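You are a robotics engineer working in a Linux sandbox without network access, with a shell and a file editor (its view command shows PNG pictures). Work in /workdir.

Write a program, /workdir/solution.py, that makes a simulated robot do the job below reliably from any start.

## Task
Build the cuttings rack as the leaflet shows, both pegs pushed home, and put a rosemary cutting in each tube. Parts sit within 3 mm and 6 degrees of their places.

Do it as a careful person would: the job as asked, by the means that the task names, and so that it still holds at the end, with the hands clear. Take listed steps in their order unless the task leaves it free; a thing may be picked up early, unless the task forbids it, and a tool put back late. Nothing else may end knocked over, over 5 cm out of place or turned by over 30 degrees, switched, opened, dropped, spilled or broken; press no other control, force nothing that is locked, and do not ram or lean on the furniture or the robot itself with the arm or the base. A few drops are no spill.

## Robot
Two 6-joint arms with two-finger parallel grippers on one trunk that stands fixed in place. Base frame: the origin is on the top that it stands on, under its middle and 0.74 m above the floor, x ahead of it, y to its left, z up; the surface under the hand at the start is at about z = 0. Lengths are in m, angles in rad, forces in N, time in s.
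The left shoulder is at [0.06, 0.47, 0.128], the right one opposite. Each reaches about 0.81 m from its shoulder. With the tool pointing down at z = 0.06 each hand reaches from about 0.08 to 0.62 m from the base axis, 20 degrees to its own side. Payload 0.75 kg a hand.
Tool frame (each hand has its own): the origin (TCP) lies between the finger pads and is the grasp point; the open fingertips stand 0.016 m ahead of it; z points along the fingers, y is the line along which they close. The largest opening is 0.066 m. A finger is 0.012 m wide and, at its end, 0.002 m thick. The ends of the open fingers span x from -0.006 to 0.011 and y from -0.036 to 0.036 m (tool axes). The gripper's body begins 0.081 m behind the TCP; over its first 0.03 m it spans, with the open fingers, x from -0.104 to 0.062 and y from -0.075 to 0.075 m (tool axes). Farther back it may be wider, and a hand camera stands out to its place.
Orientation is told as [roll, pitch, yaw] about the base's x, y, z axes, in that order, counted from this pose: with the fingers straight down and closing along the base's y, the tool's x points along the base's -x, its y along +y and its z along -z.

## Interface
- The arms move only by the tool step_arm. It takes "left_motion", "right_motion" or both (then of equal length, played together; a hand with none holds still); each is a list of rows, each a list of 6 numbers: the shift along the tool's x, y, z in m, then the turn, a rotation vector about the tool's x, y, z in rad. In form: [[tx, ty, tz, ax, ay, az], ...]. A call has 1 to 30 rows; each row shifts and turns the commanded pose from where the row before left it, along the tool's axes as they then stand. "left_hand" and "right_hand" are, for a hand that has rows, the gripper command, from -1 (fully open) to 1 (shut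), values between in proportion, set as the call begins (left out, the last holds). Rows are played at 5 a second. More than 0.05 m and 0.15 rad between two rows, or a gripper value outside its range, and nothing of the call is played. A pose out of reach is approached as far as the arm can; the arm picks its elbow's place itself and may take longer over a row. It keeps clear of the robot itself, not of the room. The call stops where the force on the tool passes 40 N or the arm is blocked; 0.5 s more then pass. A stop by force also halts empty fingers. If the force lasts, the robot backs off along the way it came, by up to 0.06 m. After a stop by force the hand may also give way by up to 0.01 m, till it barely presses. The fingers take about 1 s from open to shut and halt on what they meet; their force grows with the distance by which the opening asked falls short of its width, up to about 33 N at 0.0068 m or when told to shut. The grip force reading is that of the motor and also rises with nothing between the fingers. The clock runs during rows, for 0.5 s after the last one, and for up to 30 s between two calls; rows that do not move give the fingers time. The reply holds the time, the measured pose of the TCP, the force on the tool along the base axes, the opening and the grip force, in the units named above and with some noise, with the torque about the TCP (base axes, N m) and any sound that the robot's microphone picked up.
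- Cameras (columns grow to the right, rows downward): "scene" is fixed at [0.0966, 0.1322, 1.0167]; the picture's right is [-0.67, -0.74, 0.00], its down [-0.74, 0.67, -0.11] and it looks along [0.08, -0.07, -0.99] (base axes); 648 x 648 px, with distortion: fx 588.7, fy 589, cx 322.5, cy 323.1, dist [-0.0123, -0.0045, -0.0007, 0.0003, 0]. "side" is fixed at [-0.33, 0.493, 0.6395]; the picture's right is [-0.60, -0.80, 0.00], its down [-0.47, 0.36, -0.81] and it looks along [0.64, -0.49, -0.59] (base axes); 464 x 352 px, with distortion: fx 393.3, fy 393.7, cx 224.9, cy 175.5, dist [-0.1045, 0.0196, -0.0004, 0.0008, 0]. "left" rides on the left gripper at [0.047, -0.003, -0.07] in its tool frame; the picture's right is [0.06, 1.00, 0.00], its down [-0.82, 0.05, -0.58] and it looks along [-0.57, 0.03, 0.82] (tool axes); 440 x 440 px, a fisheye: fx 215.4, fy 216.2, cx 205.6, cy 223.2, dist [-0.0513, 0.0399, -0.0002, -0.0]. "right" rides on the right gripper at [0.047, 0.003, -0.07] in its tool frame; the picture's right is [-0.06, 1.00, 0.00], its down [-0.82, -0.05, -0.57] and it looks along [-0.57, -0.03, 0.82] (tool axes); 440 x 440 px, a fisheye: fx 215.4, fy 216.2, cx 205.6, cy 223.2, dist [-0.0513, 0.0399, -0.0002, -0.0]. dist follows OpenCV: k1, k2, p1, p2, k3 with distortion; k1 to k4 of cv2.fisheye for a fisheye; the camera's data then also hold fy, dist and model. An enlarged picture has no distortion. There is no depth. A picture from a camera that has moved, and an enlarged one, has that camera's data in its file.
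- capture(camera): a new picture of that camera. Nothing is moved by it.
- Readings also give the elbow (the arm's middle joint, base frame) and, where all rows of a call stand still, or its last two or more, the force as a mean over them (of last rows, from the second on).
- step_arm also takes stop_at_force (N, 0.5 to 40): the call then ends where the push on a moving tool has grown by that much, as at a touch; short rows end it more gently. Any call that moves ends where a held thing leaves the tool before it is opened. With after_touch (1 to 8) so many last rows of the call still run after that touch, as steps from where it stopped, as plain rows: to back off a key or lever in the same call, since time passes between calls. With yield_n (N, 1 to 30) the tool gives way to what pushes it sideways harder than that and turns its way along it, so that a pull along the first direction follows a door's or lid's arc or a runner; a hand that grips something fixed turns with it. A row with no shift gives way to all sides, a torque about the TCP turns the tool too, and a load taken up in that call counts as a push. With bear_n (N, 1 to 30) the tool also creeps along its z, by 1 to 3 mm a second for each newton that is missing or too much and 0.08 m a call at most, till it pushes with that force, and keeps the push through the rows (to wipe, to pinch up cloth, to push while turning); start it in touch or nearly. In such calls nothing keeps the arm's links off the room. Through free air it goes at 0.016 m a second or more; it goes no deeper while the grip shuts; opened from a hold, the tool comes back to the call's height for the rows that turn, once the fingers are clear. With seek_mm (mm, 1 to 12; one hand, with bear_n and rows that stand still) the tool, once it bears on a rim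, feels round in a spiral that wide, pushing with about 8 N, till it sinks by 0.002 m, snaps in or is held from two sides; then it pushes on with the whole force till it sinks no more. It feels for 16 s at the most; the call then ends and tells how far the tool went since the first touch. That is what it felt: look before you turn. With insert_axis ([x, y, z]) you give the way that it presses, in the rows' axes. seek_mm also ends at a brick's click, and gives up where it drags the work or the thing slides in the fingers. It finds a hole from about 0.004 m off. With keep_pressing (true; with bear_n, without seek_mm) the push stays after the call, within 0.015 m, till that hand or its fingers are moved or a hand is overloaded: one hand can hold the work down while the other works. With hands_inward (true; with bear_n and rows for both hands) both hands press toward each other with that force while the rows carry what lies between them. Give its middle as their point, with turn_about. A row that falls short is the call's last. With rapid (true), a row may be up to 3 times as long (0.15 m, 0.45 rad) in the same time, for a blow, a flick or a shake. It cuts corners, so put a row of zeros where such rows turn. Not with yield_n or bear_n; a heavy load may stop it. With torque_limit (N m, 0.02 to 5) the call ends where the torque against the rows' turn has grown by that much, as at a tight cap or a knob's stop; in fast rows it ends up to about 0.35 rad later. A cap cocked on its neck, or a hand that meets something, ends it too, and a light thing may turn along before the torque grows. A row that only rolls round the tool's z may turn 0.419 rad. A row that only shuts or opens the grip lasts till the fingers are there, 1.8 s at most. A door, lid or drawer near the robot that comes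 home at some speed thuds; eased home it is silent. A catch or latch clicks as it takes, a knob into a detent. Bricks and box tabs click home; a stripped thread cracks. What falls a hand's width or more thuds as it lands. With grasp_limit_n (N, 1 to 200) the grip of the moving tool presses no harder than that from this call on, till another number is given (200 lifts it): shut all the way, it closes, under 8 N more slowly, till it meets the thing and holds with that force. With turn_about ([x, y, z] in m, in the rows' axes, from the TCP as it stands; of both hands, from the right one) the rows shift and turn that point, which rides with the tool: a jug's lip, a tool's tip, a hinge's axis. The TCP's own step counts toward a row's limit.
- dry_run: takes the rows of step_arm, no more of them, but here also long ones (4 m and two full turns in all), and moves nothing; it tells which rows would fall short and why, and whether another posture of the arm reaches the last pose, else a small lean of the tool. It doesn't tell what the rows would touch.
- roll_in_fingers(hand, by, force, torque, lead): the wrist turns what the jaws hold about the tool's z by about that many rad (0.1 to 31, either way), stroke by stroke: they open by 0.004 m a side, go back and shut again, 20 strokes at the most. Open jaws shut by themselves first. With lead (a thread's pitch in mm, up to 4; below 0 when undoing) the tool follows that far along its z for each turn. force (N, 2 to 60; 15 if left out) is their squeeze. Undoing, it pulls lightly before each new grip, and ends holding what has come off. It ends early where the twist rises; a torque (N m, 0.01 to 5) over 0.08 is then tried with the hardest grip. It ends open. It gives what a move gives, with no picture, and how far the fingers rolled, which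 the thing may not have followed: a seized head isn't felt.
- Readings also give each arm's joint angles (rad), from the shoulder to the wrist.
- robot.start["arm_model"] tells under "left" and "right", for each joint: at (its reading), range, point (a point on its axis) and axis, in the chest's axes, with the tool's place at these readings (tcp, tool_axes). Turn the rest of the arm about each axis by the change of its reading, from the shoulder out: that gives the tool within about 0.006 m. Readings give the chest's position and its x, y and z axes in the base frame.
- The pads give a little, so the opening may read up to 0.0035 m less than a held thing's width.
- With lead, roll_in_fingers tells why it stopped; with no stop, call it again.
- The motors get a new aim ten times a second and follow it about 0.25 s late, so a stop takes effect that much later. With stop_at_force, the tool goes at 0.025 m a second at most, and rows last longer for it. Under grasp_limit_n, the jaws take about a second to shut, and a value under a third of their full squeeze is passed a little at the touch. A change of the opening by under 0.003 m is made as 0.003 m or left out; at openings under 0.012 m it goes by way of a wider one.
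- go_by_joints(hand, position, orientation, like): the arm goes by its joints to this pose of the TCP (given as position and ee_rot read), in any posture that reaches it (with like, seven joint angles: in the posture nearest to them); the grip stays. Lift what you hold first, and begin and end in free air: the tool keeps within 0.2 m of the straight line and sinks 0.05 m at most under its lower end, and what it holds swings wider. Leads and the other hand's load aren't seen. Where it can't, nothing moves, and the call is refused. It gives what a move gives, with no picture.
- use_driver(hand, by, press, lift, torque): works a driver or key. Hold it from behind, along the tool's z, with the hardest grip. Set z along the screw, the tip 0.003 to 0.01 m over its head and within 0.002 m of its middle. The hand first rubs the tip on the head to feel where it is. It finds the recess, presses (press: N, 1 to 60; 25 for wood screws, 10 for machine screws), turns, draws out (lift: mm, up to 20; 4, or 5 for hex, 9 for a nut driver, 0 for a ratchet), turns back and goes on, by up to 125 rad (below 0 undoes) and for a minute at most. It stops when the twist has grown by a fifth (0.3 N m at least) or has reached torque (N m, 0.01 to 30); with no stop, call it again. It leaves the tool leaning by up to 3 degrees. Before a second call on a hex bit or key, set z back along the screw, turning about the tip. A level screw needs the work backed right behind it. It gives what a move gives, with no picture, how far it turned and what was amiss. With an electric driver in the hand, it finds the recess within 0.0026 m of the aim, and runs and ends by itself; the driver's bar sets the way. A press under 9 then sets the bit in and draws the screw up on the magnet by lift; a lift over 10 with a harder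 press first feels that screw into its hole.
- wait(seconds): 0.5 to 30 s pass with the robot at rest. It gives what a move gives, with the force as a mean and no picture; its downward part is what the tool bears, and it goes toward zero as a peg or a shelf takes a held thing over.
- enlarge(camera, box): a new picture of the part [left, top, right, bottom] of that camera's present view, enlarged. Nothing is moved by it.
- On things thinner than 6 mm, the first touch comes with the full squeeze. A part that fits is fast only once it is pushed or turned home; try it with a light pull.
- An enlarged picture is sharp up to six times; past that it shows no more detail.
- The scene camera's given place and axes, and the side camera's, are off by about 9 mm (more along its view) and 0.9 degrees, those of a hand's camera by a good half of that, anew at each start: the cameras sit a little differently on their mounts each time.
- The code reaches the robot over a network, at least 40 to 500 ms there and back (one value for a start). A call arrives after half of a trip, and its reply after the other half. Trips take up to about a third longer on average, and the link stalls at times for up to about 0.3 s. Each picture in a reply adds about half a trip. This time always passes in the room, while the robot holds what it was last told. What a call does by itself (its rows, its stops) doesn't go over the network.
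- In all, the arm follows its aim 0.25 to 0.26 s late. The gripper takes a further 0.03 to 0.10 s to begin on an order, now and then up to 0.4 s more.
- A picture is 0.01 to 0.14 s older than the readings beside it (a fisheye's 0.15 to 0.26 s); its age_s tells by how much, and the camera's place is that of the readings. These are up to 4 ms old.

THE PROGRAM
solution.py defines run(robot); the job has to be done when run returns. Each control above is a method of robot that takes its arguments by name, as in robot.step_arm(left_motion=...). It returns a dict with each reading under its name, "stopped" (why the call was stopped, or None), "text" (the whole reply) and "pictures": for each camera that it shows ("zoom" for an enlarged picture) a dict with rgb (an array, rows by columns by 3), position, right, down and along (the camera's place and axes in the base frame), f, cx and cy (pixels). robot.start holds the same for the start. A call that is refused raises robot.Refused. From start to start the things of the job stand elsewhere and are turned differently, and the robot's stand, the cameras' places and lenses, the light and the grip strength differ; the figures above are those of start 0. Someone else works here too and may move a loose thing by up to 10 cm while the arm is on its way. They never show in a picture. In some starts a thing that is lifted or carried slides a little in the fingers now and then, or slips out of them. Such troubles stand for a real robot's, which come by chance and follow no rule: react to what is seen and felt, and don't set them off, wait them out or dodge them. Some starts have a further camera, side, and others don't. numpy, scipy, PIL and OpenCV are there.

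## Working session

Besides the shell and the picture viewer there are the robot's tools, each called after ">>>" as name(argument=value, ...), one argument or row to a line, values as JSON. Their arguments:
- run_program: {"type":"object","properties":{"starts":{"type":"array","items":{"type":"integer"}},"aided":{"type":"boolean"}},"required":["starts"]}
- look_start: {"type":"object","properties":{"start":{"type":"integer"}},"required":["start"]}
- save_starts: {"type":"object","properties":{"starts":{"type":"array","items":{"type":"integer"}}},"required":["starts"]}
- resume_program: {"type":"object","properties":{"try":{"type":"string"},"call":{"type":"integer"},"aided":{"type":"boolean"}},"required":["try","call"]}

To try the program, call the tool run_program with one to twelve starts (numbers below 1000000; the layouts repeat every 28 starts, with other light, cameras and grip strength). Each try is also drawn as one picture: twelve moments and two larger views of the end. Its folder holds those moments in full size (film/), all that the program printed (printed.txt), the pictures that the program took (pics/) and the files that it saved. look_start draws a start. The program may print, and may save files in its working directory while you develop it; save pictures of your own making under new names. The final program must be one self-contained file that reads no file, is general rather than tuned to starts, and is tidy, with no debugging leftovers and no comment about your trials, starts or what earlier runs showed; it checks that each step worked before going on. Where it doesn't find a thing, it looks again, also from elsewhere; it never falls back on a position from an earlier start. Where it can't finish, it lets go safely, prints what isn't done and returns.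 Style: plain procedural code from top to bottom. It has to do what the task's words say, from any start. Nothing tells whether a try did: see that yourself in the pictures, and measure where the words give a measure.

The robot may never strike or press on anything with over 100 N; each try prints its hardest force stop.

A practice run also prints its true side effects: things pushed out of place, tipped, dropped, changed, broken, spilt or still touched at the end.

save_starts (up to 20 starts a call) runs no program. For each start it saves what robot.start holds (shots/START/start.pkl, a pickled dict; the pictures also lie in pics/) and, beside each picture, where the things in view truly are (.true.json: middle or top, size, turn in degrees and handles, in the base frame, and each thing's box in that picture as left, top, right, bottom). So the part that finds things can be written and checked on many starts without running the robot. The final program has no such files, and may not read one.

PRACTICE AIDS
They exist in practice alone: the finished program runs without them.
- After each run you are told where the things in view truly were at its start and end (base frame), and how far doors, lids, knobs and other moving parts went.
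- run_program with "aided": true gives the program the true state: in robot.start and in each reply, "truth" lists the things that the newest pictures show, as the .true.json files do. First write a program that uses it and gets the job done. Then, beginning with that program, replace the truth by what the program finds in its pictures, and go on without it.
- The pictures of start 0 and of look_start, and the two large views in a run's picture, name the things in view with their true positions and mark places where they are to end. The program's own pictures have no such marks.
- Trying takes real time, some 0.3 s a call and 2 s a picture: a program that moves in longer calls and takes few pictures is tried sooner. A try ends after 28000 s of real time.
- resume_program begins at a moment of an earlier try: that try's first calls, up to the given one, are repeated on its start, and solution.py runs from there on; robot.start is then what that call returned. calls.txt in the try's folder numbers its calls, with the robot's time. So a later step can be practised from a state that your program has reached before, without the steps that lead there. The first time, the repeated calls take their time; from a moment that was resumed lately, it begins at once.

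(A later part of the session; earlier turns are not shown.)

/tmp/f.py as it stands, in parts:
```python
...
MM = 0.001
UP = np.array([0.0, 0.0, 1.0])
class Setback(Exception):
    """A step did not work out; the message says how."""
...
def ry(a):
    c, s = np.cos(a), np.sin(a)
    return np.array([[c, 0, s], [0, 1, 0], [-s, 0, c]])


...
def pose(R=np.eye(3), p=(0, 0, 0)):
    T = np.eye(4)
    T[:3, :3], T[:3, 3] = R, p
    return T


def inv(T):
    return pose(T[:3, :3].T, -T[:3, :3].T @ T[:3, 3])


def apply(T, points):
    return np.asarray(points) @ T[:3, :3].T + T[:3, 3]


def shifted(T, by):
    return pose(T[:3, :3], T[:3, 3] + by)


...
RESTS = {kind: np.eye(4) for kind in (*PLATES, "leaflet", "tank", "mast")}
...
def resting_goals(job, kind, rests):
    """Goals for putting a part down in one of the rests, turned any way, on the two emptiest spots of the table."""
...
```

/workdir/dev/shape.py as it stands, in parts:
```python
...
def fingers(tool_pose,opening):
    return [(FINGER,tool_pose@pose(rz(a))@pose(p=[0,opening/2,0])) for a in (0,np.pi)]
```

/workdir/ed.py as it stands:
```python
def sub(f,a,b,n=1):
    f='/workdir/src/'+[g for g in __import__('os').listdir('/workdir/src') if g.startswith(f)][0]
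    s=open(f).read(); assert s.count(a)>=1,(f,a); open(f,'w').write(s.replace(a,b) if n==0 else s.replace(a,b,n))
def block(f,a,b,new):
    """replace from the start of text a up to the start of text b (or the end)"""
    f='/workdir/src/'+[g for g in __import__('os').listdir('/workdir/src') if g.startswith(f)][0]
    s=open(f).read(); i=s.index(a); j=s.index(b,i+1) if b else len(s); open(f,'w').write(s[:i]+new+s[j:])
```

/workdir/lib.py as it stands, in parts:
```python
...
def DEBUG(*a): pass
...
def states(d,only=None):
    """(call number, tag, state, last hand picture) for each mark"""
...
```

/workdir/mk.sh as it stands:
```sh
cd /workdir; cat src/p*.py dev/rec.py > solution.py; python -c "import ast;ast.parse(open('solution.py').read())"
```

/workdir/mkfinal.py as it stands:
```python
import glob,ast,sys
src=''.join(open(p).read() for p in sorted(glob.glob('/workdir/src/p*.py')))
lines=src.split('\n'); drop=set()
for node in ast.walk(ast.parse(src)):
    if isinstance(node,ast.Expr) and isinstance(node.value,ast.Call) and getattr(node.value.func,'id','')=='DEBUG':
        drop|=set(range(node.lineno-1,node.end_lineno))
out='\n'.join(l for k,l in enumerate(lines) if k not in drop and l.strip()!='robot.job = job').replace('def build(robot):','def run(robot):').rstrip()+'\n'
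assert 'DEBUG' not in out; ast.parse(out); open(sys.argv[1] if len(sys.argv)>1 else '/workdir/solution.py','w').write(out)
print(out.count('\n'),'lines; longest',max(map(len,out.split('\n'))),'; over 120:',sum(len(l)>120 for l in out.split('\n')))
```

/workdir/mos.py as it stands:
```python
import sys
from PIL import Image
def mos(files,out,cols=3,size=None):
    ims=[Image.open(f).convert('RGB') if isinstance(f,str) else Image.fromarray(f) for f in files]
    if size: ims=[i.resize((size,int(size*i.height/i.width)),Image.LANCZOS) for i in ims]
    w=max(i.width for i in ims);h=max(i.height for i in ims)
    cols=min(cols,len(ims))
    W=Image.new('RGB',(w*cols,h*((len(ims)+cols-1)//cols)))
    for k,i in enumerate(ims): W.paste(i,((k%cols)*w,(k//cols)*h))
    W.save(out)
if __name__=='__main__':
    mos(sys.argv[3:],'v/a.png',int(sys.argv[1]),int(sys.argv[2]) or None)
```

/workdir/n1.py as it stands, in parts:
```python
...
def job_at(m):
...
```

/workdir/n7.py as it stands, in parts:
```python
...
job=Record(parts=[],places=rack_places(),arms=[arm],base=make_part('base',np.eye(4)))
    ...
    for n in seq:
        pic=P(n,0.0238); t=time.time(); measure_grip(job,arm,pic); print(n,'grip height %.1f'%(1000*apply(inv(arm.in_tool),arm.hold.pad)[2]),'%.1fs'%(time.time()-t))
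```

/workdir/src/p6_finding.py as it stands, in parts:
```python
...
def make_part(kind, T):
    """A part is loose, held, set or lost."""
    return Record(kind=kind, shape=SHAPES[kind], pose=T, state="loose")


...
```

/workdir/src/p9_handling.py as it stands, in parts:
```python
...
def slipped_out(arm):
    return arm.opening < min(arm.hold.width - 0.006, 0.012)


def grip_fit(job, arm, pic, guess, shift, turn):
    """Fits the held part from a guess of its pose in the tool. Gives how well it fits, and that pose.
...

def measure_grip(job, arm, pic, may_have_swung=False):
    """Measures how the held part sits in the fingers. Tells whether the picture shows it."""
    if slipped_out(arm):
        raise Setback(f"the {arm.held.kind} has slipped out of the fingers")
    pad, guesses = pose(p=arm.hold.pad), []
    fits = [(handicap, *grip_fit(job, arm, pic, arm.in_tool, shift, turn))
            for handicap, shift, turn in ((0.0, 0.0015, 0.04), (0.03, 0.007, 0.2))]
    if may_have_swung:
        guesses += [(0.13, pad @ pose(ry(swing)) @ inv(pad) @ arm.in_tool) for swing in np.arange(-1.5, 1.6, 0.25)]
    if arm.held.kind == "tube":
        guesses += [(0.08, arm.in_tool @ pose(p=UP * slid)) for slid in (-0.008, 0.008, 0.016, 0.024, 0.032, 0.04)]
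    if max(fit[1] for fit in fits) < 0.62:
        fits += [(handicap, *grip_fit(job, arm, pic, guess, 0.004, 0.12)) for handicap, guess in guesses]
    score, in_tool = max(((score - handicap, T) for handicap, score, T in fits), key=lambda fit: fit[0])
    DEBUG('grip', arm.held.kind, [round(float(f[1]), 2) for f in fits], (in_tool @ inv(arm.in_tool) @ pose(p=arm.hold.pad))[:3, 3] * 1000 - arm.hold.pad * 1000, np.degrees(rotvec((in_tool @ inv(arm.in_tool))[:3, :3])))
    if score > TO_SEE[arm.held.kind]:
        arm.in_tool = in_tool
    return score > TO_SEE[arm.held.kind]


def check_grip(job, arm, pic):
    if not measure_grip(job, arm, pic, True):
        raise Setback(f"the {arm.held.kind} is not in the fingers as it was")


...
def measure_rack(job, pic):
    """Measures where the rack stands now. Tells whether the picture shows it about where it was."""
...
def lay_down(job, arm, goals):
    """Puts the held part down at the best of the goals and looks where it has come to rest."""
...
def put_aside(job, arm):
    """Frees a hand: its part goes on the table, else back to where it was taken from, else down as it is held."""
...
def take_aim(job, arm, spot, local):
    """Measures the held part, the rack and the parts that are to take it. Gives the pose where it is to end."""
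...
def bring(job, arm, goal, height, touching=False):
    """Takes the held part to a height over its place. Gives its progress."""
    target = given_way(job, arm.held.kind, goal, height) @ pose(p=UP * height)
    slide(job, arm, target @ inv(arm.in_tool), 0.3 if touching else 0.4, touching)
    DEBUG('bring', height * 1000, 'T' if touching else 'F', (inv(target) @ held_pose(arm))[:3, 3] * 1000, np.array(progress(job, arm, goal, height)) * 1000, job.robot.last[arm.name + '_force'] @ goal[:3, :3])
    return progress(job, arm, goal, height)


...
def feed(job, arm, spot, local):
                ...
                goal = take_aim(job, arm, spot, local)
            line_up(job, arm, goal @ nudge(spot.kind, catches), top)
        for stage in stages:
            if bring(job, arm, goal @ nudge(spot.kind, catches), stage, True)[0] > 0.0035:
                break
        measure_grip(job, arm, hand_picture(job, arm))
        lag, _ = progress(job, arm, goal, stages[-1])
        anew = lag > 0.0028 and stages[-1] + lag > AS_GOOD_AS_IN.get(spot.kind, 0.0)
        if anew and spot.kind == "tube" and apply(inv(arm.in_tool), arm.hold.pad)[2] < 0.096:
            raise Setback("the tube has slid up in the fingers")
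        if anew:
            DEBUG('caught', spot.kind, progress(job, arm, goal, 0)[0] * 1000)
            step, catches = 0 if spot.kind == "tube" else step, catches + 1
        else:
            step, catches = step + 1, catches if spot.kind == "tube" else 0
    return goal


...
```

```bash
cd /workdir && cat > t9.py <<'E'
from ed import *
sub('p9','''        if anew and spot.kind == "tube" and apply(inv(arm.in_tool), arm.hold.pad)[2] < 0.096:
            raise Setback("the tube has slid up in the fingers")
''','')
sub('p9','''    check_grip(job, arm, pic)
    if not measure_rack(job, pic):''','''    check_grip(job, arm, pic)
    if spot.kind == "tube" and apply(inv(arm.in_tool), arm.hold.pad)[2] < 0.096:
        raise Setback("the tube has slid too far up in the fingers")
    if not measure_rack(job, pic):''')
block('p9','def measure_grip(','''    score, in_tool = max(''','''def measure_grip(job, arm, pic, in_free_air=False):
    """Measures how the held part sits in the fingers. Tells whether the picture shows it.

    In free air, where all of the part shows, it is also sought swung about the pads, and a tube slid up.
    """
    if slipped_out(arm):
        raise Setback(f"the {arm.held.kind} has slipped out of the fingers")
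    fits = [(handicap, *grip_fit(job, arm, pic, arm.in_tool, shift, turn))
            for handicap, shift, turn in ((0.0, 0.0015, 0.04), (0.03, 0.007, 0.2))]
    if in_free_air and max(fit[1] for fit in fits) < 0.62:
        pad = pose(p=arm.hold.pad)
        guesses = [pad @ pose(ry(swing)) @ inv(pad) @ arm.in_tool for swing in np.arange(-1.5, 1.6, 0.25)]
        guesses += [arm.in_tool @ pose(p=UP * by) for by in np.arange(0.012, 0.07, 0.008) if arm.held.kind == "tube"]
        fits += [(0.13, *grip_fit(job, arm, pic, guess, 0.004, 0.12)) for guess in guesses]
''')
E
python t9.py && sed -i 's/measure_grip(job,arm,pic); print(n/measure_grip(job,arm,pic,n in (486,488,490,506,513,523,535,537,547,560,572,583,595,1168,1170,1172,1188,1195,1205,1216)); print(n/' n7.py && python n7.py | grep height | tr '\n' ';' | sed 's/grip height //g'
cat > n8.py <<'E'
from n1 import *
import lib
got=[]; lib.DEBUG=lambda *a:got.append(a)
tot=low=0
for d in sys.argv[1:]:
    for m in states(d):
        if m.tag[0]=='grip' and m.tag[1]=='tube' and len(m.tag[2])>2:
                low+=1; job=job_at(m); arm=m.arm; arm.held=make_part('tube',np.eye(4)); job.arms=[arm]
                measure_grip(job,arm,m.pic,True); g=got[-1]
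                print(d,m.n,m.tag[2][:2],m.tag[3],'->',g[2][-8:],g[3],flush=True)
E
(timeout 500 python n8.py 034_start124 034_start125 034_start126 034_start127 030_start57 030_start67 030_start69 033_start120 033_start121 033_start123 > n1a.txt 2>&1 &) ; timeout 500 python n8.py 034_start128 034_start129 034_start130 030_start71 030_start72 030_start74 030_start78 033_start122 033_start119 > n1b.txt 2>&1; sleep 10; echo; cat n1a.txt n1b.txt | cut -c4-
```

```text
486 109.8 0.1s;488 110.0 0.1s;490 110.0 0.1s;501 109.4 0.1s;503 100.6 0.1s;506 100.2 0.2s;511 100.1 0.2s;513 100.0 0.2s;518 98.8 0.2s;521 98.9 0.2s;523 71.0 2.1s;528 70.9 0.2s;535 71.0 0.2s;537 71.1 0.2s;545 71.0 0.2s;547 71.0 0.2s;555 71.0 0.2s;560 71.0 0.2s;563 71.0 0.2s;568 71.0 0.3s;570 68.3 0.3s;572 66.2 3.0s;577 63.2 0.3s;581 63.2 0.3s;583 63.2 0.3s;588 63.2 0.3s;592 58.3 0.3s;595 51.2 3.3s;600 53.1 0.3s;603 57.7 0.3s;1168 109.8 3.0s;1170 111.2 0.2s;1172 111.1 0.2s;1186 97.8 0.2s;1188 99.6 0.2s;1193 113.1 0.2s;1195 104.5 2.3s;1200 102.8 0.2s;1203 114.1 0.2s;1205 114.3 0.2s;1210 114.7 0.2s;1216 113.2 2.2s;
_start124 272 [0.42, 0.37] [ 0.276 -0.2    0.194] -> [0.38, 0.36, 0.41, 0.33, 0.29, 0.5, 0.53, 0.49] [ 0.276 -0.2    0.194]
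_start124 274 [0.59, 0.59] [-0.65   0.167 -1.364] -> [0.6, 0.43, 0.34, 0.31, 0.36, 0.37, 0.55, 0.37] [-0.65   0.167 -1.364]
_start124 276 [0.57, 0.58] [ 0.099 -0.046 -0.285] -> [0.54, 0.4, 0.42, 0.4, 0.39, 0.44, 0.49, 0.4] [ 0.099 -0.046 -0.285]
_start124 292 [0.55, 0.55] [-0.142 -0.112  0.213] -> [0.55, 0.37, 0.36, 0.46, 0.47, 0.45, 0.51, 0.5] [-0.142 -0.112  0.213]
_start124 329 [0.5, 0.53] [-0.153 -0.016 -1.285] -> [0.52, 0.3, 0.33, 0.36, 0.37, 0.47, 0.53, 0.5] [-0.153 -0.016 -1.285]
_start124 331 [0.59, 0.6] [-0.032  0.055 -0.156] -> [0.51, 0.33, 0.33, 0.46, 0.45, 0.41, 0.43, 0.39] [-0.032  0.055 -0.156]
_start124 333 [0.61, 0.61] [-0.023 -0.014  0.009] -> [0.52, 0.39, 0.42, 0.46, 0.52, 0.52, 0.53, 0.42] [-0.023 -0.014  0.009]
_start124 342 [0.6, 0.59] [ 0.088  0.009 -0.091] -> [0.54, 0.4, 0.41, 0.49, 0.39, 0.39, 0.46, 0.4] [ 0.088  0.009 -0.091]
_start124 380 [0.52, 0.3] [ 0.421  0.052 -1.311] -> [0.45, 0.37, 0.38, 0.35, 0.41, 0.41, 0.49, 0.37] [ 0.421  0.052 -1.311]
_start124 382 [0.61, 0.54] [ 0.028  0.009 -0.266] -> [0.54, 0.44, 0.38, 0.33, 0.41, 0.44, 0.5, 0.31] [ 0.028  0.009 -0.266]
_start124 384 [0.6, 0.6] [ 0.129 -0.038 -0.255] -> [0.49, 0.37, 0.39, 0.42, 0.43, 0.47, 0.48, 0.31] [ 0.129 -0.038 -0.255]
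_start124 427 [0.59, 0.61] [ 0.949 -0.086 -1.272] -> [0.59, 0.32, 0.25, 0.38, 0.33, 0.43, 0.25, 0.35] [ 0.949 -0.086 -1.272]
_start124 431 [0.6, 0.62] [-0.173  0.045 -0.117] -> [0.42, 0.36, 0.32, 0.19, 0.31, 0.26, 0.26, 0.27] [-0.173  0.045 -0.117]
_start124 438 [0.61, 0.61] [ 0.158  0.06  -0.149] -> [0.59, 0.4, 0.37, 0.27, 0.36, 0.33, 0.28, 0.25] [ 0.158  0.06  -0.149]
_start125 390 [0.54, 0.55] [ 0.156  0.001 -0.968] -> [0.46, 0.38, 0.38, 0.6, 0.46, 0.6, 0.29, 0.17] [ 0.156  0.001 -0.968]
_start125 392 [0.57, 0.47] [ 0.109 -0.012 -0.132] -> [0.47, 0.43, 0.43, 0.37, 0.37, 0.44, 0.25, 0.2] [ 0.109 -0.012 -0.132]
_start125 394 [0.59, 0.48] [ 0.106  0.028 -0.242] -> [0.4, 0.45, 0.38, 0.38, 0.41, 0.32, 0.23, 0.2] [ 0.106  0.028 -0.242]
_start125 434 [0.61, 0.43] [-0.679 -0.077 -2.118] -> [0.41, 0.4, 0.56, 0.57, 0.55, 0.54, 0.54, 0.37] [-0.679 -0.077 -2.118]
_start125 436 [0.62, 0.48] [ 0.114  0.051 -0.239] -> [0.46, 0.42, 0.46, 0.46, 0.43, 0.43, 0.33, 0.36] [ 0.114  0.051 -0.239]
_start125 438 [0.61, 0.62] [ 0.08  -0.014 -0.136] -> [0.44, 0.43, 0.4, 0.35, 0.34, 0.47, 0.46, 0.38] [ 0.08  -0.014 -0.136]
_start125 478 [0.59, 0.6] [-1.709  0.068 -0.578] -> [0.58, 0.56, 0.56, 0.56, 0.58, 0.55, 0.59, 0.44] [-1.709  0.068 -0.578]
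_start126 460 [0.39, 0.5] [ 0.079  0.004 -4.108] -> [0.48, 0.46, 0.31, 0.22, 0.42, 0.53, 0.54, 0.46] [ 0.079  0.004 -4.108]
_start127 315 [0.59, 0.46] [ 0.023 -0.145 -0.546] -> [0.44, 0.35, 0.48, 0.48, 0.5, 0.57, 0.55, 0.5] [ 0.023 -0.145 -0.546]
_start127 317 [0.61, 0.62] [-0.413  0.148  0.026] -> [0.55, 0.42, 0.39, 0.37, 0.41, 0.39, 0.71, 0.55] [-0.413  0.148  0.026]
_start127 386 [0.53, 0.54] [ 0.912  0.177 -0.627] -> [0.55, 0.43, 0.23, 0.23, 0.19, 0.47, 0.5, 0.34] [ 0.912  0.177 -0.627]
_start127 487 [0.6, 0.59] [ 0.042  0.061 -0.166] -> [0.48, 0.38, 0.44, 0.46, 0.64, 0.63, 0.3, 0.5] [ 0.042  0.061 -0.166]
_start127 503 [0.59, 0.6] [ 0.437  0.104 -0.238] -> [0.48, 0.41, 0.43, 0.65, 0.58, 0.66, 0.28, 0.58] [ 0.437  0.104 -0.238]
_start127 624 [0.45, 0.44] [-0.418 -0.153 -3.008] -> [0.52, 0.43, 0.35, 0.35, 0.41, 0.54, 0.54, 0.53] [-0.418 -0.153 -3.008]
_start127 626 [0.59, 0.59] [-0.085  0.112  0.062] -> [0.51, 0.36, 0.42, 0.35, 0.53, 0.5, 0.73, 0.51] [ -7.487  -0.183 -60.329]
_start57 271 [0.51, 0.53] [-0.408  0.07  -1.26 ] -> [0.48, 0.37, 0.38, 0.38, 0.46, 0.46, 0.3, 0.51] [-0.408  0.07  -1.26 ]
_start57 312 [0.49, 0.5] [-0.678  0.186 -0.615] -> [0.44, 0.39, 0.39, 0.42, 0.49, 0.49, 0.37, 0.42] [-0.678  0.186 -0.615]
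_start57 314 [0.6, 0.61] [ 0.206 -0.212 -0.441] -> [0.57, 0.43, 0.42, 0.28, 0.4, 0.58, 0.58, 0.57] [ 0.206 -0.212 -0.441]
_start57 316 [0.59, 0.58] [ 0.175 -0.084 -0.398] -> [0.54, 0.42, 0.39, 0.42, 0.37, 0.54, 0.55, 0.55] [ 0.175 -0.084 -0.398]
_start57 356 [0.61, 0.62] [ 0.947 -0.288 -0.834] -> [0.48, 0.41, 0.22, 0.27, 0.25, 0.28, 0.46, 0.42] [ 0.947 -0.288 -0.834]
_start57 366 [0.6, 0.59] [-0.043  0.001  0.16 ] -> [0.58, 0.39, 0.46, 0.28, 0.31, 0.35, 0.27, 0.33] [-0.043  0.001  0.16 ]
_start57 403 [0.55, 0.55] [ 0.071 -0.059 -0.708] -> [0.47, 0.29, 0.31, 0.23, 0.38, 0.33, 0.33, 0.46] [ 0.071 -0.059 -0.708]
_start57 405 [0.54, 0.55] [-0.232  0.052  0.155] -> [0.52, 0.38, 0.39, 0.41, 0.34, 0.24, 0.36, 0.46] [-0.232  0.052  0.155]
_start57 407 [0.53, 0.5] [-0.217  0.084  0.135] -> [0.42, 0.42, 0.3, 0.39, 0.25, 0.34, 0.38, 0.43] [-0.217  0.084  0.135]
_start57 420 [0.55, 0.56] [-0.084 -0.061  0.063] -> [0.53, 0.4, 0.31, 0.28, 0.34, 0.27, 0.34, 0.44] [-0.084 -0.061  0.063]
_start57 436 [0.58, 0.58] [0.128 0.005 0.211] -> [0.56, 0.42, 0.25, 0.27, 0.31, 0.28, 0.25, 0.38] [0.128 0.005 0.211]
_start57 473 [0.56, 0.58] [ 0.886 -0.095 -0.591] -> [0.53, 0.32, 0.24, 0.27, 0.3, 0.37, 0.25, 0.29] [ 0.886 -0.095 -0.591]
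_start57 475 [0.6, 0.6] [-0.206  0.066 -0.014] -> [0.56, 0.35, 0.28, 0.2, 0.21, 0.29, 0.28, 0.33] [-0.206  0.066 -0.014]
_start57 477 [0.61, 0.61] [-0.117 -0.027 -0.104] -> [0.6, 0.35, 0.32, 0.21, 0.22, 0.28, 0.32, 0.27] [-0.117 -0.027 -0.104]
_start67 500 [0.61, 0.62] [ 0.361  0.12  -1.477] -> [0.5, 0.39, 0.47, 0.43, 0.43, 0.34, 0.47, 0.44] [ 0.361  0.12  -1.477]
_start128 337 [0.54, 0.45] [ 1.874 -0.011  5.832] -> [0.43, 0.48, 0.59, 0.61, 0.62, 0.53, 0.41, 0.37] [ 1.874 -0.011  5.832]
_start128 502 [0.6, 0.62] [-0.189  0.164  0.043] -> [0.43, 0.32, 0.28, 0.3, 0.37, 0.36, 0.32, 0.48] [-0.189  0.164  0.043]
_start129 342 [0.56, 0.57] [ 0.012  0.244 -0.816] -> [0.5, 0.42, 0.44, 0.43, 0.37, 0.35, 0.41, 0.47] [ 0.012  0.244 -0.816]
_start129 410 [0.62, 0.62] [-0.024  0.006  0.037] -> [0.45, 0.37, 0.42, 0.35, 0.49, 0.29, 0.64, 0.63] [-0.024  0.006  0.037]
_start129 425 [0.61, 0.61] [ 0.081 -0.072 -0.126] -> [0.54, 0.44, 0.48, 0.44, 0.44, 0.32, 0.61, 0.53] [ 0.081 -0.072 -0.126]
_start129 462 [0.57, 0.58] [ 0.107  0.076 -0.641] -> [0.5, 0.45, 0.46, 0.49, 0.55, 0.65, 0.65, 0.67] [ 0.107  0.076 -0.641]
_start129 482 [0.6, 0.6] [-0.114  0.02   0.135] -> [0.51, 0.36, 0.38, 0.38, 0.44, 0.4, 0.4, 0.39] [-0.114  0.02   0.135]
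_start130 317 [0.59, 0.59] [0.803 0.156 0.592] -> [0.55, 0.38, 0.46, 0.49, 0.45, 0.48, 0.4, 0.31] [0.803 0.156 0.592]
_start71 341 [0.6, 0.51] [-0.012  0.084 -1.29 ] -> [0.51, 0.41, 0.46, 0.45, 0.29, 0.52, 0.52, 0.48] [-0.012  0.084 -1.29 ]
_start71 343 [0.56, 0.56] [-0.084 -0.026 -0.158] -> [0.5, 0.38, 0.32, 0.46, 0.46, 0.34, 0.6, 0.33] [-0.084 -0.026 -0.158]
_start71 382 [0.55, 0.5] [-0.306  0.227 -1.16 ] -> [0.5, 0.43, 0.48, 0.43, 0.42, 0.6, 0.62, 0.56] [-0.306  0.227 -1.16 ]
_start71 384 [0.57, 0.55] [ 0.094 -0.205 -0.177] -> [0.55, 0.39, 0.36, 0.37, 0.36, 0.57, 0.63, 0.34] [ 0.094 -0.205 -0.177]
_start71 386 [0.59, 0.6] [ 0.059 -0.016 -0.129] -> [0.52, 0.41, 0.37, 0.39, 0.36, 0.54, 0.63, 0.43] [ 0.059 -0.016 -0.129]
_start71 423 [0.61, 0.62] [-0.072  0.071 -0.636] -> [0.53, 0.49, 0.48, 0.47, 0.44, 0.59, 0.64, 0.59] [-0.072  0.071 -0.636]
_start72 267 [0.49, 0.54] [ 0.034  0.07  -2.057] -> [0.53, 0.3, 0.24, 0.23, 0.23, 0.3, 0.37, 0.2] [ 0.034  0.07  -2.057]
_start72 356 [0.57, 0.58] [-0.513  0.144 -1.157] -> [0.54, 0.34, 0.29, 0.52, 0.51, 0.5, 0.61, 0.48] [-0.513  0.144 -1.157]
_start72 434 [0.6, 0.6] [ 0.068  0.001 -0.8  ] -> [0.5, 0.4, 0.39, 0.37, 0.41, 0.32, 0.43, 0.53] [ 0.068  0.001 -0.8  ]
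_start74 340 [0.47, 0.51] [ 0.403 -0.005 -1.062] -> [0.44, 0.41, 0.42, 0.47, 0.49, 0.44, 0.41, 0.46] [ 0.403 -0.005 -1.062]
_start74 381 [0.51, 0.51] [ 0.484  0.057 -0.254] -> [0.5, 0.3, 0.33, 0.36, 0.42, 0.45, 0.48, 0.71] [ -8.509  -0.188 -64.096]
_start78 276 [0.61, 0.61] [ 0.275  0.014 -0.69 ] -> [0.52, 0.45, 0.4, 0.36, 0.33, 0.43, 0.66, 0.53] [ 0.275  0.014 -0.69 ]
_start78 401 [0.53, 0.58] [0.213 0.004 2.184] -> [0.44, 0.45, 0.43, 0.41, 0.4, 0.54, 0.54, 0.52] [0.213 0.004 2.184]
_start78 440 [0.61, 0.61] [ 0.186 -0.116 -0.158] -> [0.55, 0.36, 0.35, 0.34, 0.36, 0.42, 0.56, 0.37] [ 0.186 -0.116 -0.158]
_start122 350 [0.55, 0.55] [-0.572  0.007 -0.909] -> [0.56, 0.36, 0.3, 0.28, 0.3, 0.44, 0.46, 0.33] [-0.572  0.007 -0.909]
_start122 352 [0.54, 0.48] [-0.635  0.335 -0.574] -> [0.54, 0.46, 0.49, 0.48, 0.46, 0.46, 0.5, 0.44] [-0.635  0.335 -0.574]
_start122 354 [0.57, 0.46] [ 0.693 -0.019  0.254] -> [0.46, 0.44, 0.48, 0.43, 0.47, 0.53, 0.48, 0.39] [ 0.693 -0.019  0.254]
_start122 408 [0.62, 0.62] [0.185 0.005 0.467] -> [0.56, 0.48, 0.39, 0.34, 0.35, 0.36, 0.62, 0.49] [0.185 0.005 0.467]
_start122 445 [0.6, 0.6] [-0.852  0.018 -1.283] -> [0.54, 0.39, 0.43, 0.37, 0.51, 0.68, 0.55, 0.35] [-0.852  0.018 -1.283]
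_start119 289 [0.58, 0.47] [ 0.945 -0.235  0.389] -> [0.51, 0.38, 0.4, 0.34, 0.32, 0.26, 0.25, 0.24] [ 0.945 -0.235  0.389]
_start119 341 [0.54, 0.5] [ 1.027 -0.51   0.169] -> [0.54, 0.39, 0.27, 0.41, 0.39, 0.34, 0.37, 0.35] [ 1.027 -0.51   0.169]
_start119 343 [0.52, 0.58] [ 1.57   0.419 -1.996] -> [0.57, 0.45, 0.27, 0.26, 0.24, 0.23, 0.25, 0.23] [ 1.57   0.419 -1.996]
_start119 345 [0.57, 0.51] [ 0.18   0.089 -0.349] -> [0.59, 0.27, 0.33, 0.24, 0.24, 0.22, 0.29, 0.27] [ 0.18   0.089 -0.349]
_start119 380 [0.5, 0.52] [-0.059 -0.031 -0.33 ] -> [0.48, 0.48, 0.38, 0.48, 0.46, 0.33, 0.42, 0.34] [-0.059 -0.031 -0.33 ]
_start119 382 [0.5, 0.48] [ 2.291 -0.207  2.109] -> [0.43, 0.49, 0.49, 0.52, 0.51, 0.25, 0.23, 0.28] [ 2.291 -0.207  2.109]
_start119 384 [0.55, 0.56] [0.484 0.072 0.01 ] -> [0.49, 0.46, 0.5, 0.42, 0.5, 0.24, 0.27, 0.31] [0.484 0.072 0.01 ]
_start119 390 [0.57, 0.5] [-0.027  0.14   0.055] -> [0.44, 0.46, 0.51, 0.51, 0.5, 0.25, 0.23, 0.21] [-0.027  0.14   0.055]
_start119 425 [0.5, 0.49] [-1.179  0.084 -1.241] -> [0.45, 0.33, 0.54, 0.55, 0.45, 0.44, 0.25, 0.28] [-1.179  0.084 -1.241]
_start119 427 [0.52, 0.42] [-0.423 -0.07  -0.586] -> [0.49, 0.51, 0.51, 0.51, 0.17, 0.24, 0.33, 0.33] [-0.423 -0.07  -0.586]
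_start119 429 [0.58, 0.39] [-0.026 -0.078  0.049] -> [0.52, 0.52, 0.52, 0.52, 0.34, 0.3, 0.33, 0.32] [-0.026 -0.078  0.049]
```

```bash
cd /workdir && cat > t10.py <<'E'
from ed import *
block('p9','''    if in_free_air and max(fit[1]''','''    score, in_tool = max(''','''    pad, best, guesses = pose(p=arm.hold.pad), max(fit[1] for fit in fits), []
    if in_free_air and best < 0.62:
        guesses += [pad @ pose(ry(swing)) @ inv(pad) @ arm.in_tool for swing in np.arange(-1.5, 1.6, 0.25)]
    if in_free_air and best < 0.4 and arm.held.kind == "tube":
        guesses += [arm.in_tool @ pose(p=UP * slid) for slid in np.arange(0.012, 0.05, 0.008)]
    fits += [(0.13, *grip_fit(job, arm, pic, guess, 0.004, 0.12)) for guess in guesses]
''')
E
python t10.py && python n7.py | grep height | head -12 | tr '\n' ';' | sed 's/grip height //g'; echo; diff src_bak9 src -r | grep '^[<>]' | cut -c1-140; python mkfinal.py /tmp/f.py; python lint.py /tmp/f.py
```

```text
486 109.8 0.3s;488 110.0 0.3s;490 110.0 0.3s;501 109.4 0.3s;503 100.6 0.3s;506 100.2 0.4s;511 100.1 0.3s;513 100.0 0.4s;518 98.8 0.4s;521 98.9 0.3s;523 71.0 4.4s;528 70.9 0.4s;
< # The share of a part's edges that must show: to find it anew, and to bear it out where it is known to be.
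> # The share of a part's edges that must show: to find it anew, to bear it out where it is known to be, and in its seat.
> TO_SIT = {"upright": 0.4, "rail": 0.5, "peg": 0.4, "tube": 0.28, "cutting": 0.36}
> def glassy(pic, T, others):
>     """How well the colours bear out an upright tube at T. Its rim is greyer than the wood round an empty hole."""
>     points = apply(T, loft([(124.5, 11.7)])[0])
>     seen = in_sight(pic, points, others)
>     if seen.sum() < 8:
>         return 1.0
>     red, blue = sample(chroma(pic), project(pic, points[seen])[None])[0].T
>     return float(np.clip(np.percentile(blue - red, 20) / 0.08, 0, 1))
> 
> 
<     """How far to trust a new find: not in another part's room, less where one was lost, a cutting only by its green."""
>     """How far to trust a new find: not in another part's room, less where one was lost, and by its colours."""
<     green = np.median([leafy(pic, T, solids(job)) for pic in pics]) if kind == "cutting" else 1.0
<     return green * 0.9 ** sum(norm(middle_of(shape, T) - spot) < 0.015 for spot in lost)
>     test = leafy if kind == "cutting" else glassy if kind == "tube" and T[2, 2] > 0.9 else None
>     colours = np.median([test(pic, T, solids(job)) for pic in pics]) if test else 1.0
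>     return colours * 0.9 ** sum(norm(middle_of(shape, T) - spot) < 0.015 for spot in lost)
< def grip_fit(job, arm, pic, swing, shift, turn):
<     """Fits the held part, swung about the pads by an angle. Gives how well it fits, and its pose in the tool.
> def grip_fit(job, arm, pic, guess, shift, turn):
>     """Fits the held part from a guess of its pose in the tool. Gives how well it fits, and that pose.
<     tool, pad = tool_pose(arm, pic.q), pose(p=arm.hold.pad)
<     T, frame = tool @ pad @ pose(ry(swing)) @ inv(pad) @ arm.in_tool, tool @ pad
>     tool = tool_pose(arm, pic.q)
>     T, frame = tool @ guess, tool @ pose(p=arm.hold.pad)
< def measure_grip(job, arm, pic, may_have_swung=False):
<     """Measures how the held part sits in the fingers. Tells whether the picture shows it."""
> def measure_grip(job, arm, pic, in_free_air=False):
>     """Measures how the held part sits in the fingers. Tells whether the picture shows it.
> 
>     In free air, where all of the part shows, it is also sought swung about the pads, and a tube slid up.
>     """
<     fits = [(0.0, *grip_fit(job, arm, pic, 0, 0.0015, 0.04)), (0.03, *grip_fit(job, arm, pic, 0, 0.007, 0.2))]
<     if may_have_swung and max(fit[1] for fit in fits) < 0.62:
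<         fits += [(0.13, *grip_fit(job, arm, pic, swing, 0.004, 0.12)) for swing in np.arange(-1.5, 1.6, 0.25)]
>     fits = [(handicap, *grip_fit(job, arm, pic, arm.in_tool, shift, turn))
>             for handicap, shift, turn in ((0.0, 0.0015, 0.04), (0.03, 0.007, 0.2))]
>     pad, best, guesses = pose(p=arm.hold.pad), max(fit[1] for fit in fits), []
>     if in_free_air and best < 0.62:
>         guesses += [pad @ pose(ry(swing)) @ inv(pad) @ arm.in_tool for swing in np.arange(-1.5, 1.6, 0.25)]
>     if in_free_air and best < 0.4 and arm.held.kind == "tube":
>         guesses += [arm.in_tool @ pose(p=UP * slid) for slid in np.arange(0.012, 0.05, 0.008)]
>     fits += [(0.13, *grip_fit(job, arm, pic, guess, 0.004, 0.12)) for guess in guesses]
>         if spot.kind == "tube" and not any(other.begun for other in job.places if other.kind == "cutting"):
>             score *= glassy(pic, T, solids(job, [spot.part]))
<             if score > TO_SEE[spot.kind] and sits(spot, off):
>             if score > TO_SIT[spot.kind] and sits(spot, off):
<         "tube": [(95, 89, 85), (85, 74, 55, 35, 25, 19), (19, 13, 7), (7, 3)], "cutting": [(13, 7, 3)]}
>         "tube": [(95, 89, 82), (82, 70, 55, 35, 25, 19), (19, 13, 7), (7, 3)], "cutting": [(13, 7, 3)]}
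> # Below this height a part that lags is not drawn back: a peg may hold fast, and a tube is past the edge of its socket.
> AS_GOOD_AS_IN = {"peg": 0.018, "tube": 0.0095}
>     if spot.kind == "tube" and apply(inv(arm.in_tool), arm.hold.pad)[2] < 0.096:
>         raise Setback("the tube has slid too far up in the fingers")
<     A peg that is nearly home is not drawn back, as it may hold fast and take the rack along.
<         anew = lag > 0.0028 and (spot.kind != "peg" or stages[-1] + lag > 0.018)
>         anew = lag > 0.0028 and stages[-1] + lag > AS_GOOD_AS_IN.get(spot.kind, 0.0)
1997 lines; longest 120 ; over 120: 0
unused top ['run']
measure_grip shadows {'guesses'}
attrs never read {None}
```

```bash
cd /workdir && python - <<'E'
import re
f='src/p9_handling.py'; s=open(f).read()
i=s.index('def measure_grip'); j=s.index('def check_grip')
s=s[:i]+s[i:j].replace('guesses','starts')+s[j:]
open(f,'w').write(s)
E
python mkfinal.py /tmp/f.py; python lint.py /tmp/f.py; cat m8.py | head -30
cat > dev/x10.py <<'E'

_feed=feed; FORCED=[]
def feed(job,arm,spot,local):
    n=sum(s.kind=='tube' and s.part is not None for s in job.places)
    if spot.kind=='tube' and n==1 and 'drop' not in FORCED:
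        FORCED.append('drop'); part=arm.held
        try: lay_down(job,arm,resting_goals(job,'tube',[RESTS['tube']]))
        except Setback as e: DEBUG('forced lay failed',e); put_aside(job,arm)
        part.state='lost'; part.pose=shifted(part.pose,np.array([0.08,0.05,0])); raise Setback('forced drop')
    if spot.kind=='tube' and n==2 and 'slide' not in FORCED:
        FORCED.append('slide'); goal=take_aim(job,arm,spot,local); off=job.base.pose[:3,0]*0.006
        for h in (104,95,89,82,70,62): bring(job,arm,shifted(goal,off),h*MM,h<95)
        bring(job,arm,goal,0.112,True)
    return _feed(job,arm,spot,local)
E
```

```text
1997 lines; longest 120 ; over 120: 0
unused top ['run']
attrs never read {None}
from m4 import *
import os
from multiprocessing import Pool
def one(d):
    S=pickle.load(open(f'runs/{d}/log.pkl','rb'))[0] if os.path.exists(f'runs/{d}/log.pkl') else None
    if S is None: return None
    job=job_for(S,[]); job.base=None; pic=pic_of(job,d,scenes(d)[0]); log=[]
    lib.DEBUG=lambda *a: log.append(a)
    if len(sys.argv)>2: PITCHES.clear()
    for kind in ("leaflet", *PLATES): find(job, pic, kind)
    job.parts = [part for part in job.parts if part.kind in PLATES]
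    level_scene_camera(job, pic); find_mast(job,pic); job.base = loose(job, "base")[0]; job.base.state = "set"
    n=len(log)
    for kind in WANTED: find(job, pic, kind)
    tr=S['truth']; off=miss(tr,'base',job.base.pose); out=d[4:]+' '
    for k in PLATES: out+='%s %.2f '%(k[:4],max(a[1] for a in log[:n] if a[0]==k))
    hs=[loose(job,k)[0].pose for k in('tube holder','cutting holder')]
    out+='dx %.0f '%((hs[0]-hs[1])[0,3]*1000)
    for k in NAMES:
        ps=[p for p in job.parts if p.kind==k]
        if k not in PLATES: out+='%s%d %.2f/%.0f '%(k[:3],len(ps),min([a[1] for a in log if a[0]==k and any(a[2] is p.pose for p in ps)]),max(norm(miss(tr,k,p.pose)-off) for p in ps))
    return out+' tank %.0f'%(norm(loose(job,'tank')[0].pose[:2,3]-hs[1][:2,3]-(0.083,-0.16))*1000) if loose(job,'tank') else out
if __name__=='__main__':
    ds=[d for d in sorted(os.listdir('runs')) if d.startswith(tuple(sys.argv[1].split(',')))]
    with Pool(2) as P:
        for o in P.imap(one,ds):
            if o: print(o,flush=True)
```

```bash
cd /workdir && time timeout 570 python m8.py 034,033_start12,030_start6 2>&1 | cut -c1-170; sh mk.sh; cat dev/x10.py >> solution.py; python -c "import ast;ast.parse(open('solution.py').read())"
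```

```text
start62 base 0.82 cutt 0.81 tube 0.74 rail 0.85 dx 3 upr2 0.76/1 peg2 0.83/1 tub4 0.62/2 cut4 0.63/2 
start64 base 0.88 cutt 0.84 tube 0.75 rail 0.86 dx 2 upr2 0.74/1 peg2 0.73/2 tub4 0.41/1 cut4 0.69/3  tank 1
start67 base 0.83 cutt 0.81 tube 0.85 rail 0.85 dx -0 upr2 0.73/1 peg2 0.66/1 tub4 0.47/2 cut4 0.62/2  tank 0
start69 base 0.79 cutt 0.70 tube 0.72 rail 0.84 dx 12 upr2 0.71/7 peg2 0.78/7 tub4 0.59/9 cut4 0.66/10  tank 5
start120 base 0.86 cutt 0.88 tube 0.79 rail 0.92 dx -1 upr2 0.74/1 peg2 0.83/1 tub4 0.51/1 cut4 0.77/1  tank 1
start121 base 0.88 cutt 0.94 tube 0.77 rail 0.85 dx -1 upr2 0.77/1 peg2 0.75/1 tub4 0.60/1 cut4 0.63/1  tank 0
start122 base 0.86 cutt 0.84 tube 0.77 rail 0.87 dx 1 upr2 0.78/1 peg2 0.84/1 tub4 0.59/1 cut4 0.62/2  tank 0
start123 base 0.84 cutt 0.76 tube 0.69 rail 0.70 dx 1 upr2 0.77/1 peg2 0.75/1 tub4 0.49/2 cut4 0.58/2  tank 0
start124 base 0.92 cutt 0.91 tube 0.78 rail 0.89 dx 3 upr2 0.77/2 peg2 0.80/2 tub4 0.53/2 cut4 0.60/3  tank 1
start125 base 0.89 cutt 0.89 tube 0.77 rail 0.86 dx 0 upr2 0.79/1 peg2 0.71/1 tub4 0.61/1 cut4 0.70/1  tank 0
start126 base 0.85 cutt 0.83 tube 0.77 rail 0.85 dx -1 upr2 0.82/1 peg2 0.84/1 tub4 0.45/1 cut4 0.69/1  tank 1
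start127 base 0.80 cutt 0.81 tube 0.76 rail 0.86 dx -0 upr2 0.73/1 peg2 0.83/1 tub4 0.56/1 cut4 0.67/1  tank 0
start128 base 0.84 cutt 0.78 tube 0.70 rail 0.84 dx -2 upr2 0.75/2 peg2 0.75/1 tub4 0.58/2 cut3 0.64/2  tank 1
start129 base 0.88 cutt 0.92 tube 0.75 rail 0.85 dx 7 upr2 0.80/3 peg2 0.77/3 tub4 0.52/4 cut4 0.67/5  tank 3
start130 base 0.84 cutt 0.83 tube 0.73 rail 0.87 dx -2 upr2 0.73/1 peg2 0.72/1 tub4 0.48/2 cut4 0.59/2  tank 1
start131 base 0.83 cutt 0.90 tube 0.78 rail 0.88 dx -3 upr2 0.74/2 peg2 0.71/2 tub4 0.64/2 cut4 0.63/3  tank 113
real	8m51.708s
user	16m6.424s
sys	0m19.679s
```

>>> run_program(
  starts=[163,152],
  aided=true,
)

```text
start 163: the program ran to its end; ended at 1700 s after 876 calls; force stops 0; side effects: none; picture: runs/037_start163/film.png
truly, at the start (base frame, m): slate base middle [0.152, 0.198, 0.012], turned -121.0 degrees; oak rail middle [0.362, 0.208, 0.008], turned -83.0 degrees; oak upright middle [0.376, 0.415, 0.081], turned -90.0 degrees; walnut peg middle [0.256, 0.417, 0.05], turned -91.0 degrees; clear tube middle [0.226, 0.475, 0.067], turned -90.0 degrees; clear tube middle [0.286, 0.475, 0.067], turned -90.0 degrees; clear tube middle [0.346, 0.475, 0.067], turned -90.0 degrees; clear tube middle [0.406, 0.475, 0.067], turned -90.0 degrees; oak upright middle [0.376, -0.015, 0.091], turned -90.0 degrees; walnut peg middle [0.236, -0.035, 0.06], turned -91.0 degrees; corked cutting middle [0.266, -0.221, 0.014], turned 82.0 degrees; corked cutting middle [0.54, -0.06, 0.015], turned 76.0 degrees; corked cutting middle [0.17, -0.025, 0.015], turned -22.0 degrees; corked cutting middle [0.153, -0.152, 0.015], turned -138.0 degrees; waterer leaflet middle [0.593, -0.55, 0.133], turned -90.0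 degrees; tank lid middle [0.439, -0.385, 0.015], turned -90.0 degrees
truly, at the end (base frame, m): slate base middle [0.152, 0.198, 0.012], turned -121.0 degrees; oak rail middle [0.153, 0.197, 0.092], turned -121.0 degrees; oak upright middle [0.088, 0.091, 0.065], turned -121.0 degrees; walnut peg middle [0.206, 0.311, 0.104], turned -121.0 degrees; clear tube middle [0.166, 0.221, 0.071], turned 164.0 degrees; clear tube middle [0.138, 0.175, 0.071], turned -166.0 degrees; clear tube middle [0.112, 0.131, 0.071], turned 178.0 degrees; clear tube middle [0.194, 0.264, 0.071], turned -51.0 degrees; oak upright middle [0.218, 0.304, 0.065], turned 59.0 degrees; walnut peg middle [0.076, 0.097, 0.104], turned -121.0 degrees; corked cutting middle [0.138, 0.175, 0.138], turned -111.0 degrees; corked cutting middle [0.112, 0.132, 0.138], turned 100.0 degrees; corked cutting middle [0.166, 0.221, 0.138], turned -179.0 degrees; corked cutting middle [0.194, 0.264, 0.138], turned -46.0 degrees; potted herb middle [0.224, -0.725, 0.042], turned -90.0 degrees; potted herb middle [0.309, -0.725, 0.042], turned -90.0 degrees
Setback: the rail is not where it was
Setback: forced drop
Setback: the tube has slid too far up in the fingers
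Setback: the tube cannot be set in from this grip
Setback: the fingers did not close on the tube
The rack is built and planted.
t 1699.9 4215

start 152: the program ran to its end; ended at 1287 s after 748 calls; force stops 0; side effects: none; picture: runs/037_start152/film.png
truly, at the start (base frame, m): slate base middle [0.172, 0.194, 0.012], turned 134.0 degrees; oak rail middle [0.388, 0.195, 0.008], turned 81.0 degrees; oak upright middle [0.376, 0.415, 0.081], turned -90.0 degrees; walnut peg middle [0.24, 0.432, 0.05], turned -87.0 degrees; clear tube middle [0.226, 0.475, 0.067], turned -90.0 degrees; clear tube middle [0.286, 0.475, 0.067], turned -90.0 degrees; clear tube middle [0.346, 0.475, 0.067], turned -90.0 degrees; clear tube middle [0.406, 0.475, 0.067], turned -90.0 degrees; oak upright middle [0.376, -0.015, 0.091], turned -90.0 degrees; walnut peg middle [0.255, -0.018, 0.06], turned -87.0 degrees; corked cutting middle [0.085, -0.028, 0.015], turned 8.0 degrees; corked cutting middle [0.286, -0.075, 0.055], turned -90.0 degrees; corked cutting middle [0.549, -0.038, 0.015], turned -106.0 degrees; corked cutting middle [0.176, -0.162, 0.015], turned -125.0 degrees; tank lid middle [0.439, -0.385, 0.015], turned -90.0 degrees; waterer leaflet middle [0.593, -0.55, 0.133], turned -90.0 degrees
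truly, at the end (base frame, m): slate base middle [0.172, 0.193, 0.012], turned 134.0 degrees; oak rail middle [0.171, 0.193, 0.092], turned 134.0 degrees; oak upright middle [0.259, 0.103, 0.065], turned 134.0 degrees; walnut peg middle [0.094, 0.293, 0.104], turned 134.0 degrees; clear tube middle [0.118, 0.249, 0.071], turned -121.0 degrees; clear tube middle [0.153, 0.212, 0.071], turned -137.0 degrees; clear tube middle [0.189, 0.175, 0.071], turned -151.0 degrees; clear tube middle [0.226, 0.138, 0.071], turned -151.0 degrees; oak upright middle [0.085, 0.283, 0.065], turned -46.0 degrees; walnut peg middle [0.268, 0.113, 0.104], turned 134.0 degrees; corked cutting middle [0.153, 0.213, 0.138], turned -161.0 degrees; corked cutting middle [0.225, 0.138, 0.138], turned -90.0 degrees; corked cutting middle [0.189, 0.175, 0.138], turned -75.0 degrees; corked cutting middle [0.118, 0.249, 0.138], turned 79.0 degrees; potted herb middle [0.224, -0.725, 0.042], turned -90.0 degrees; waterer base middle [0.309, -0.55, 0.022], turned -90.0 degrees
Setback: forced drop
Setback: a tube does not sit in its place
The rack is built and planted.
t 1287.2 3454
```

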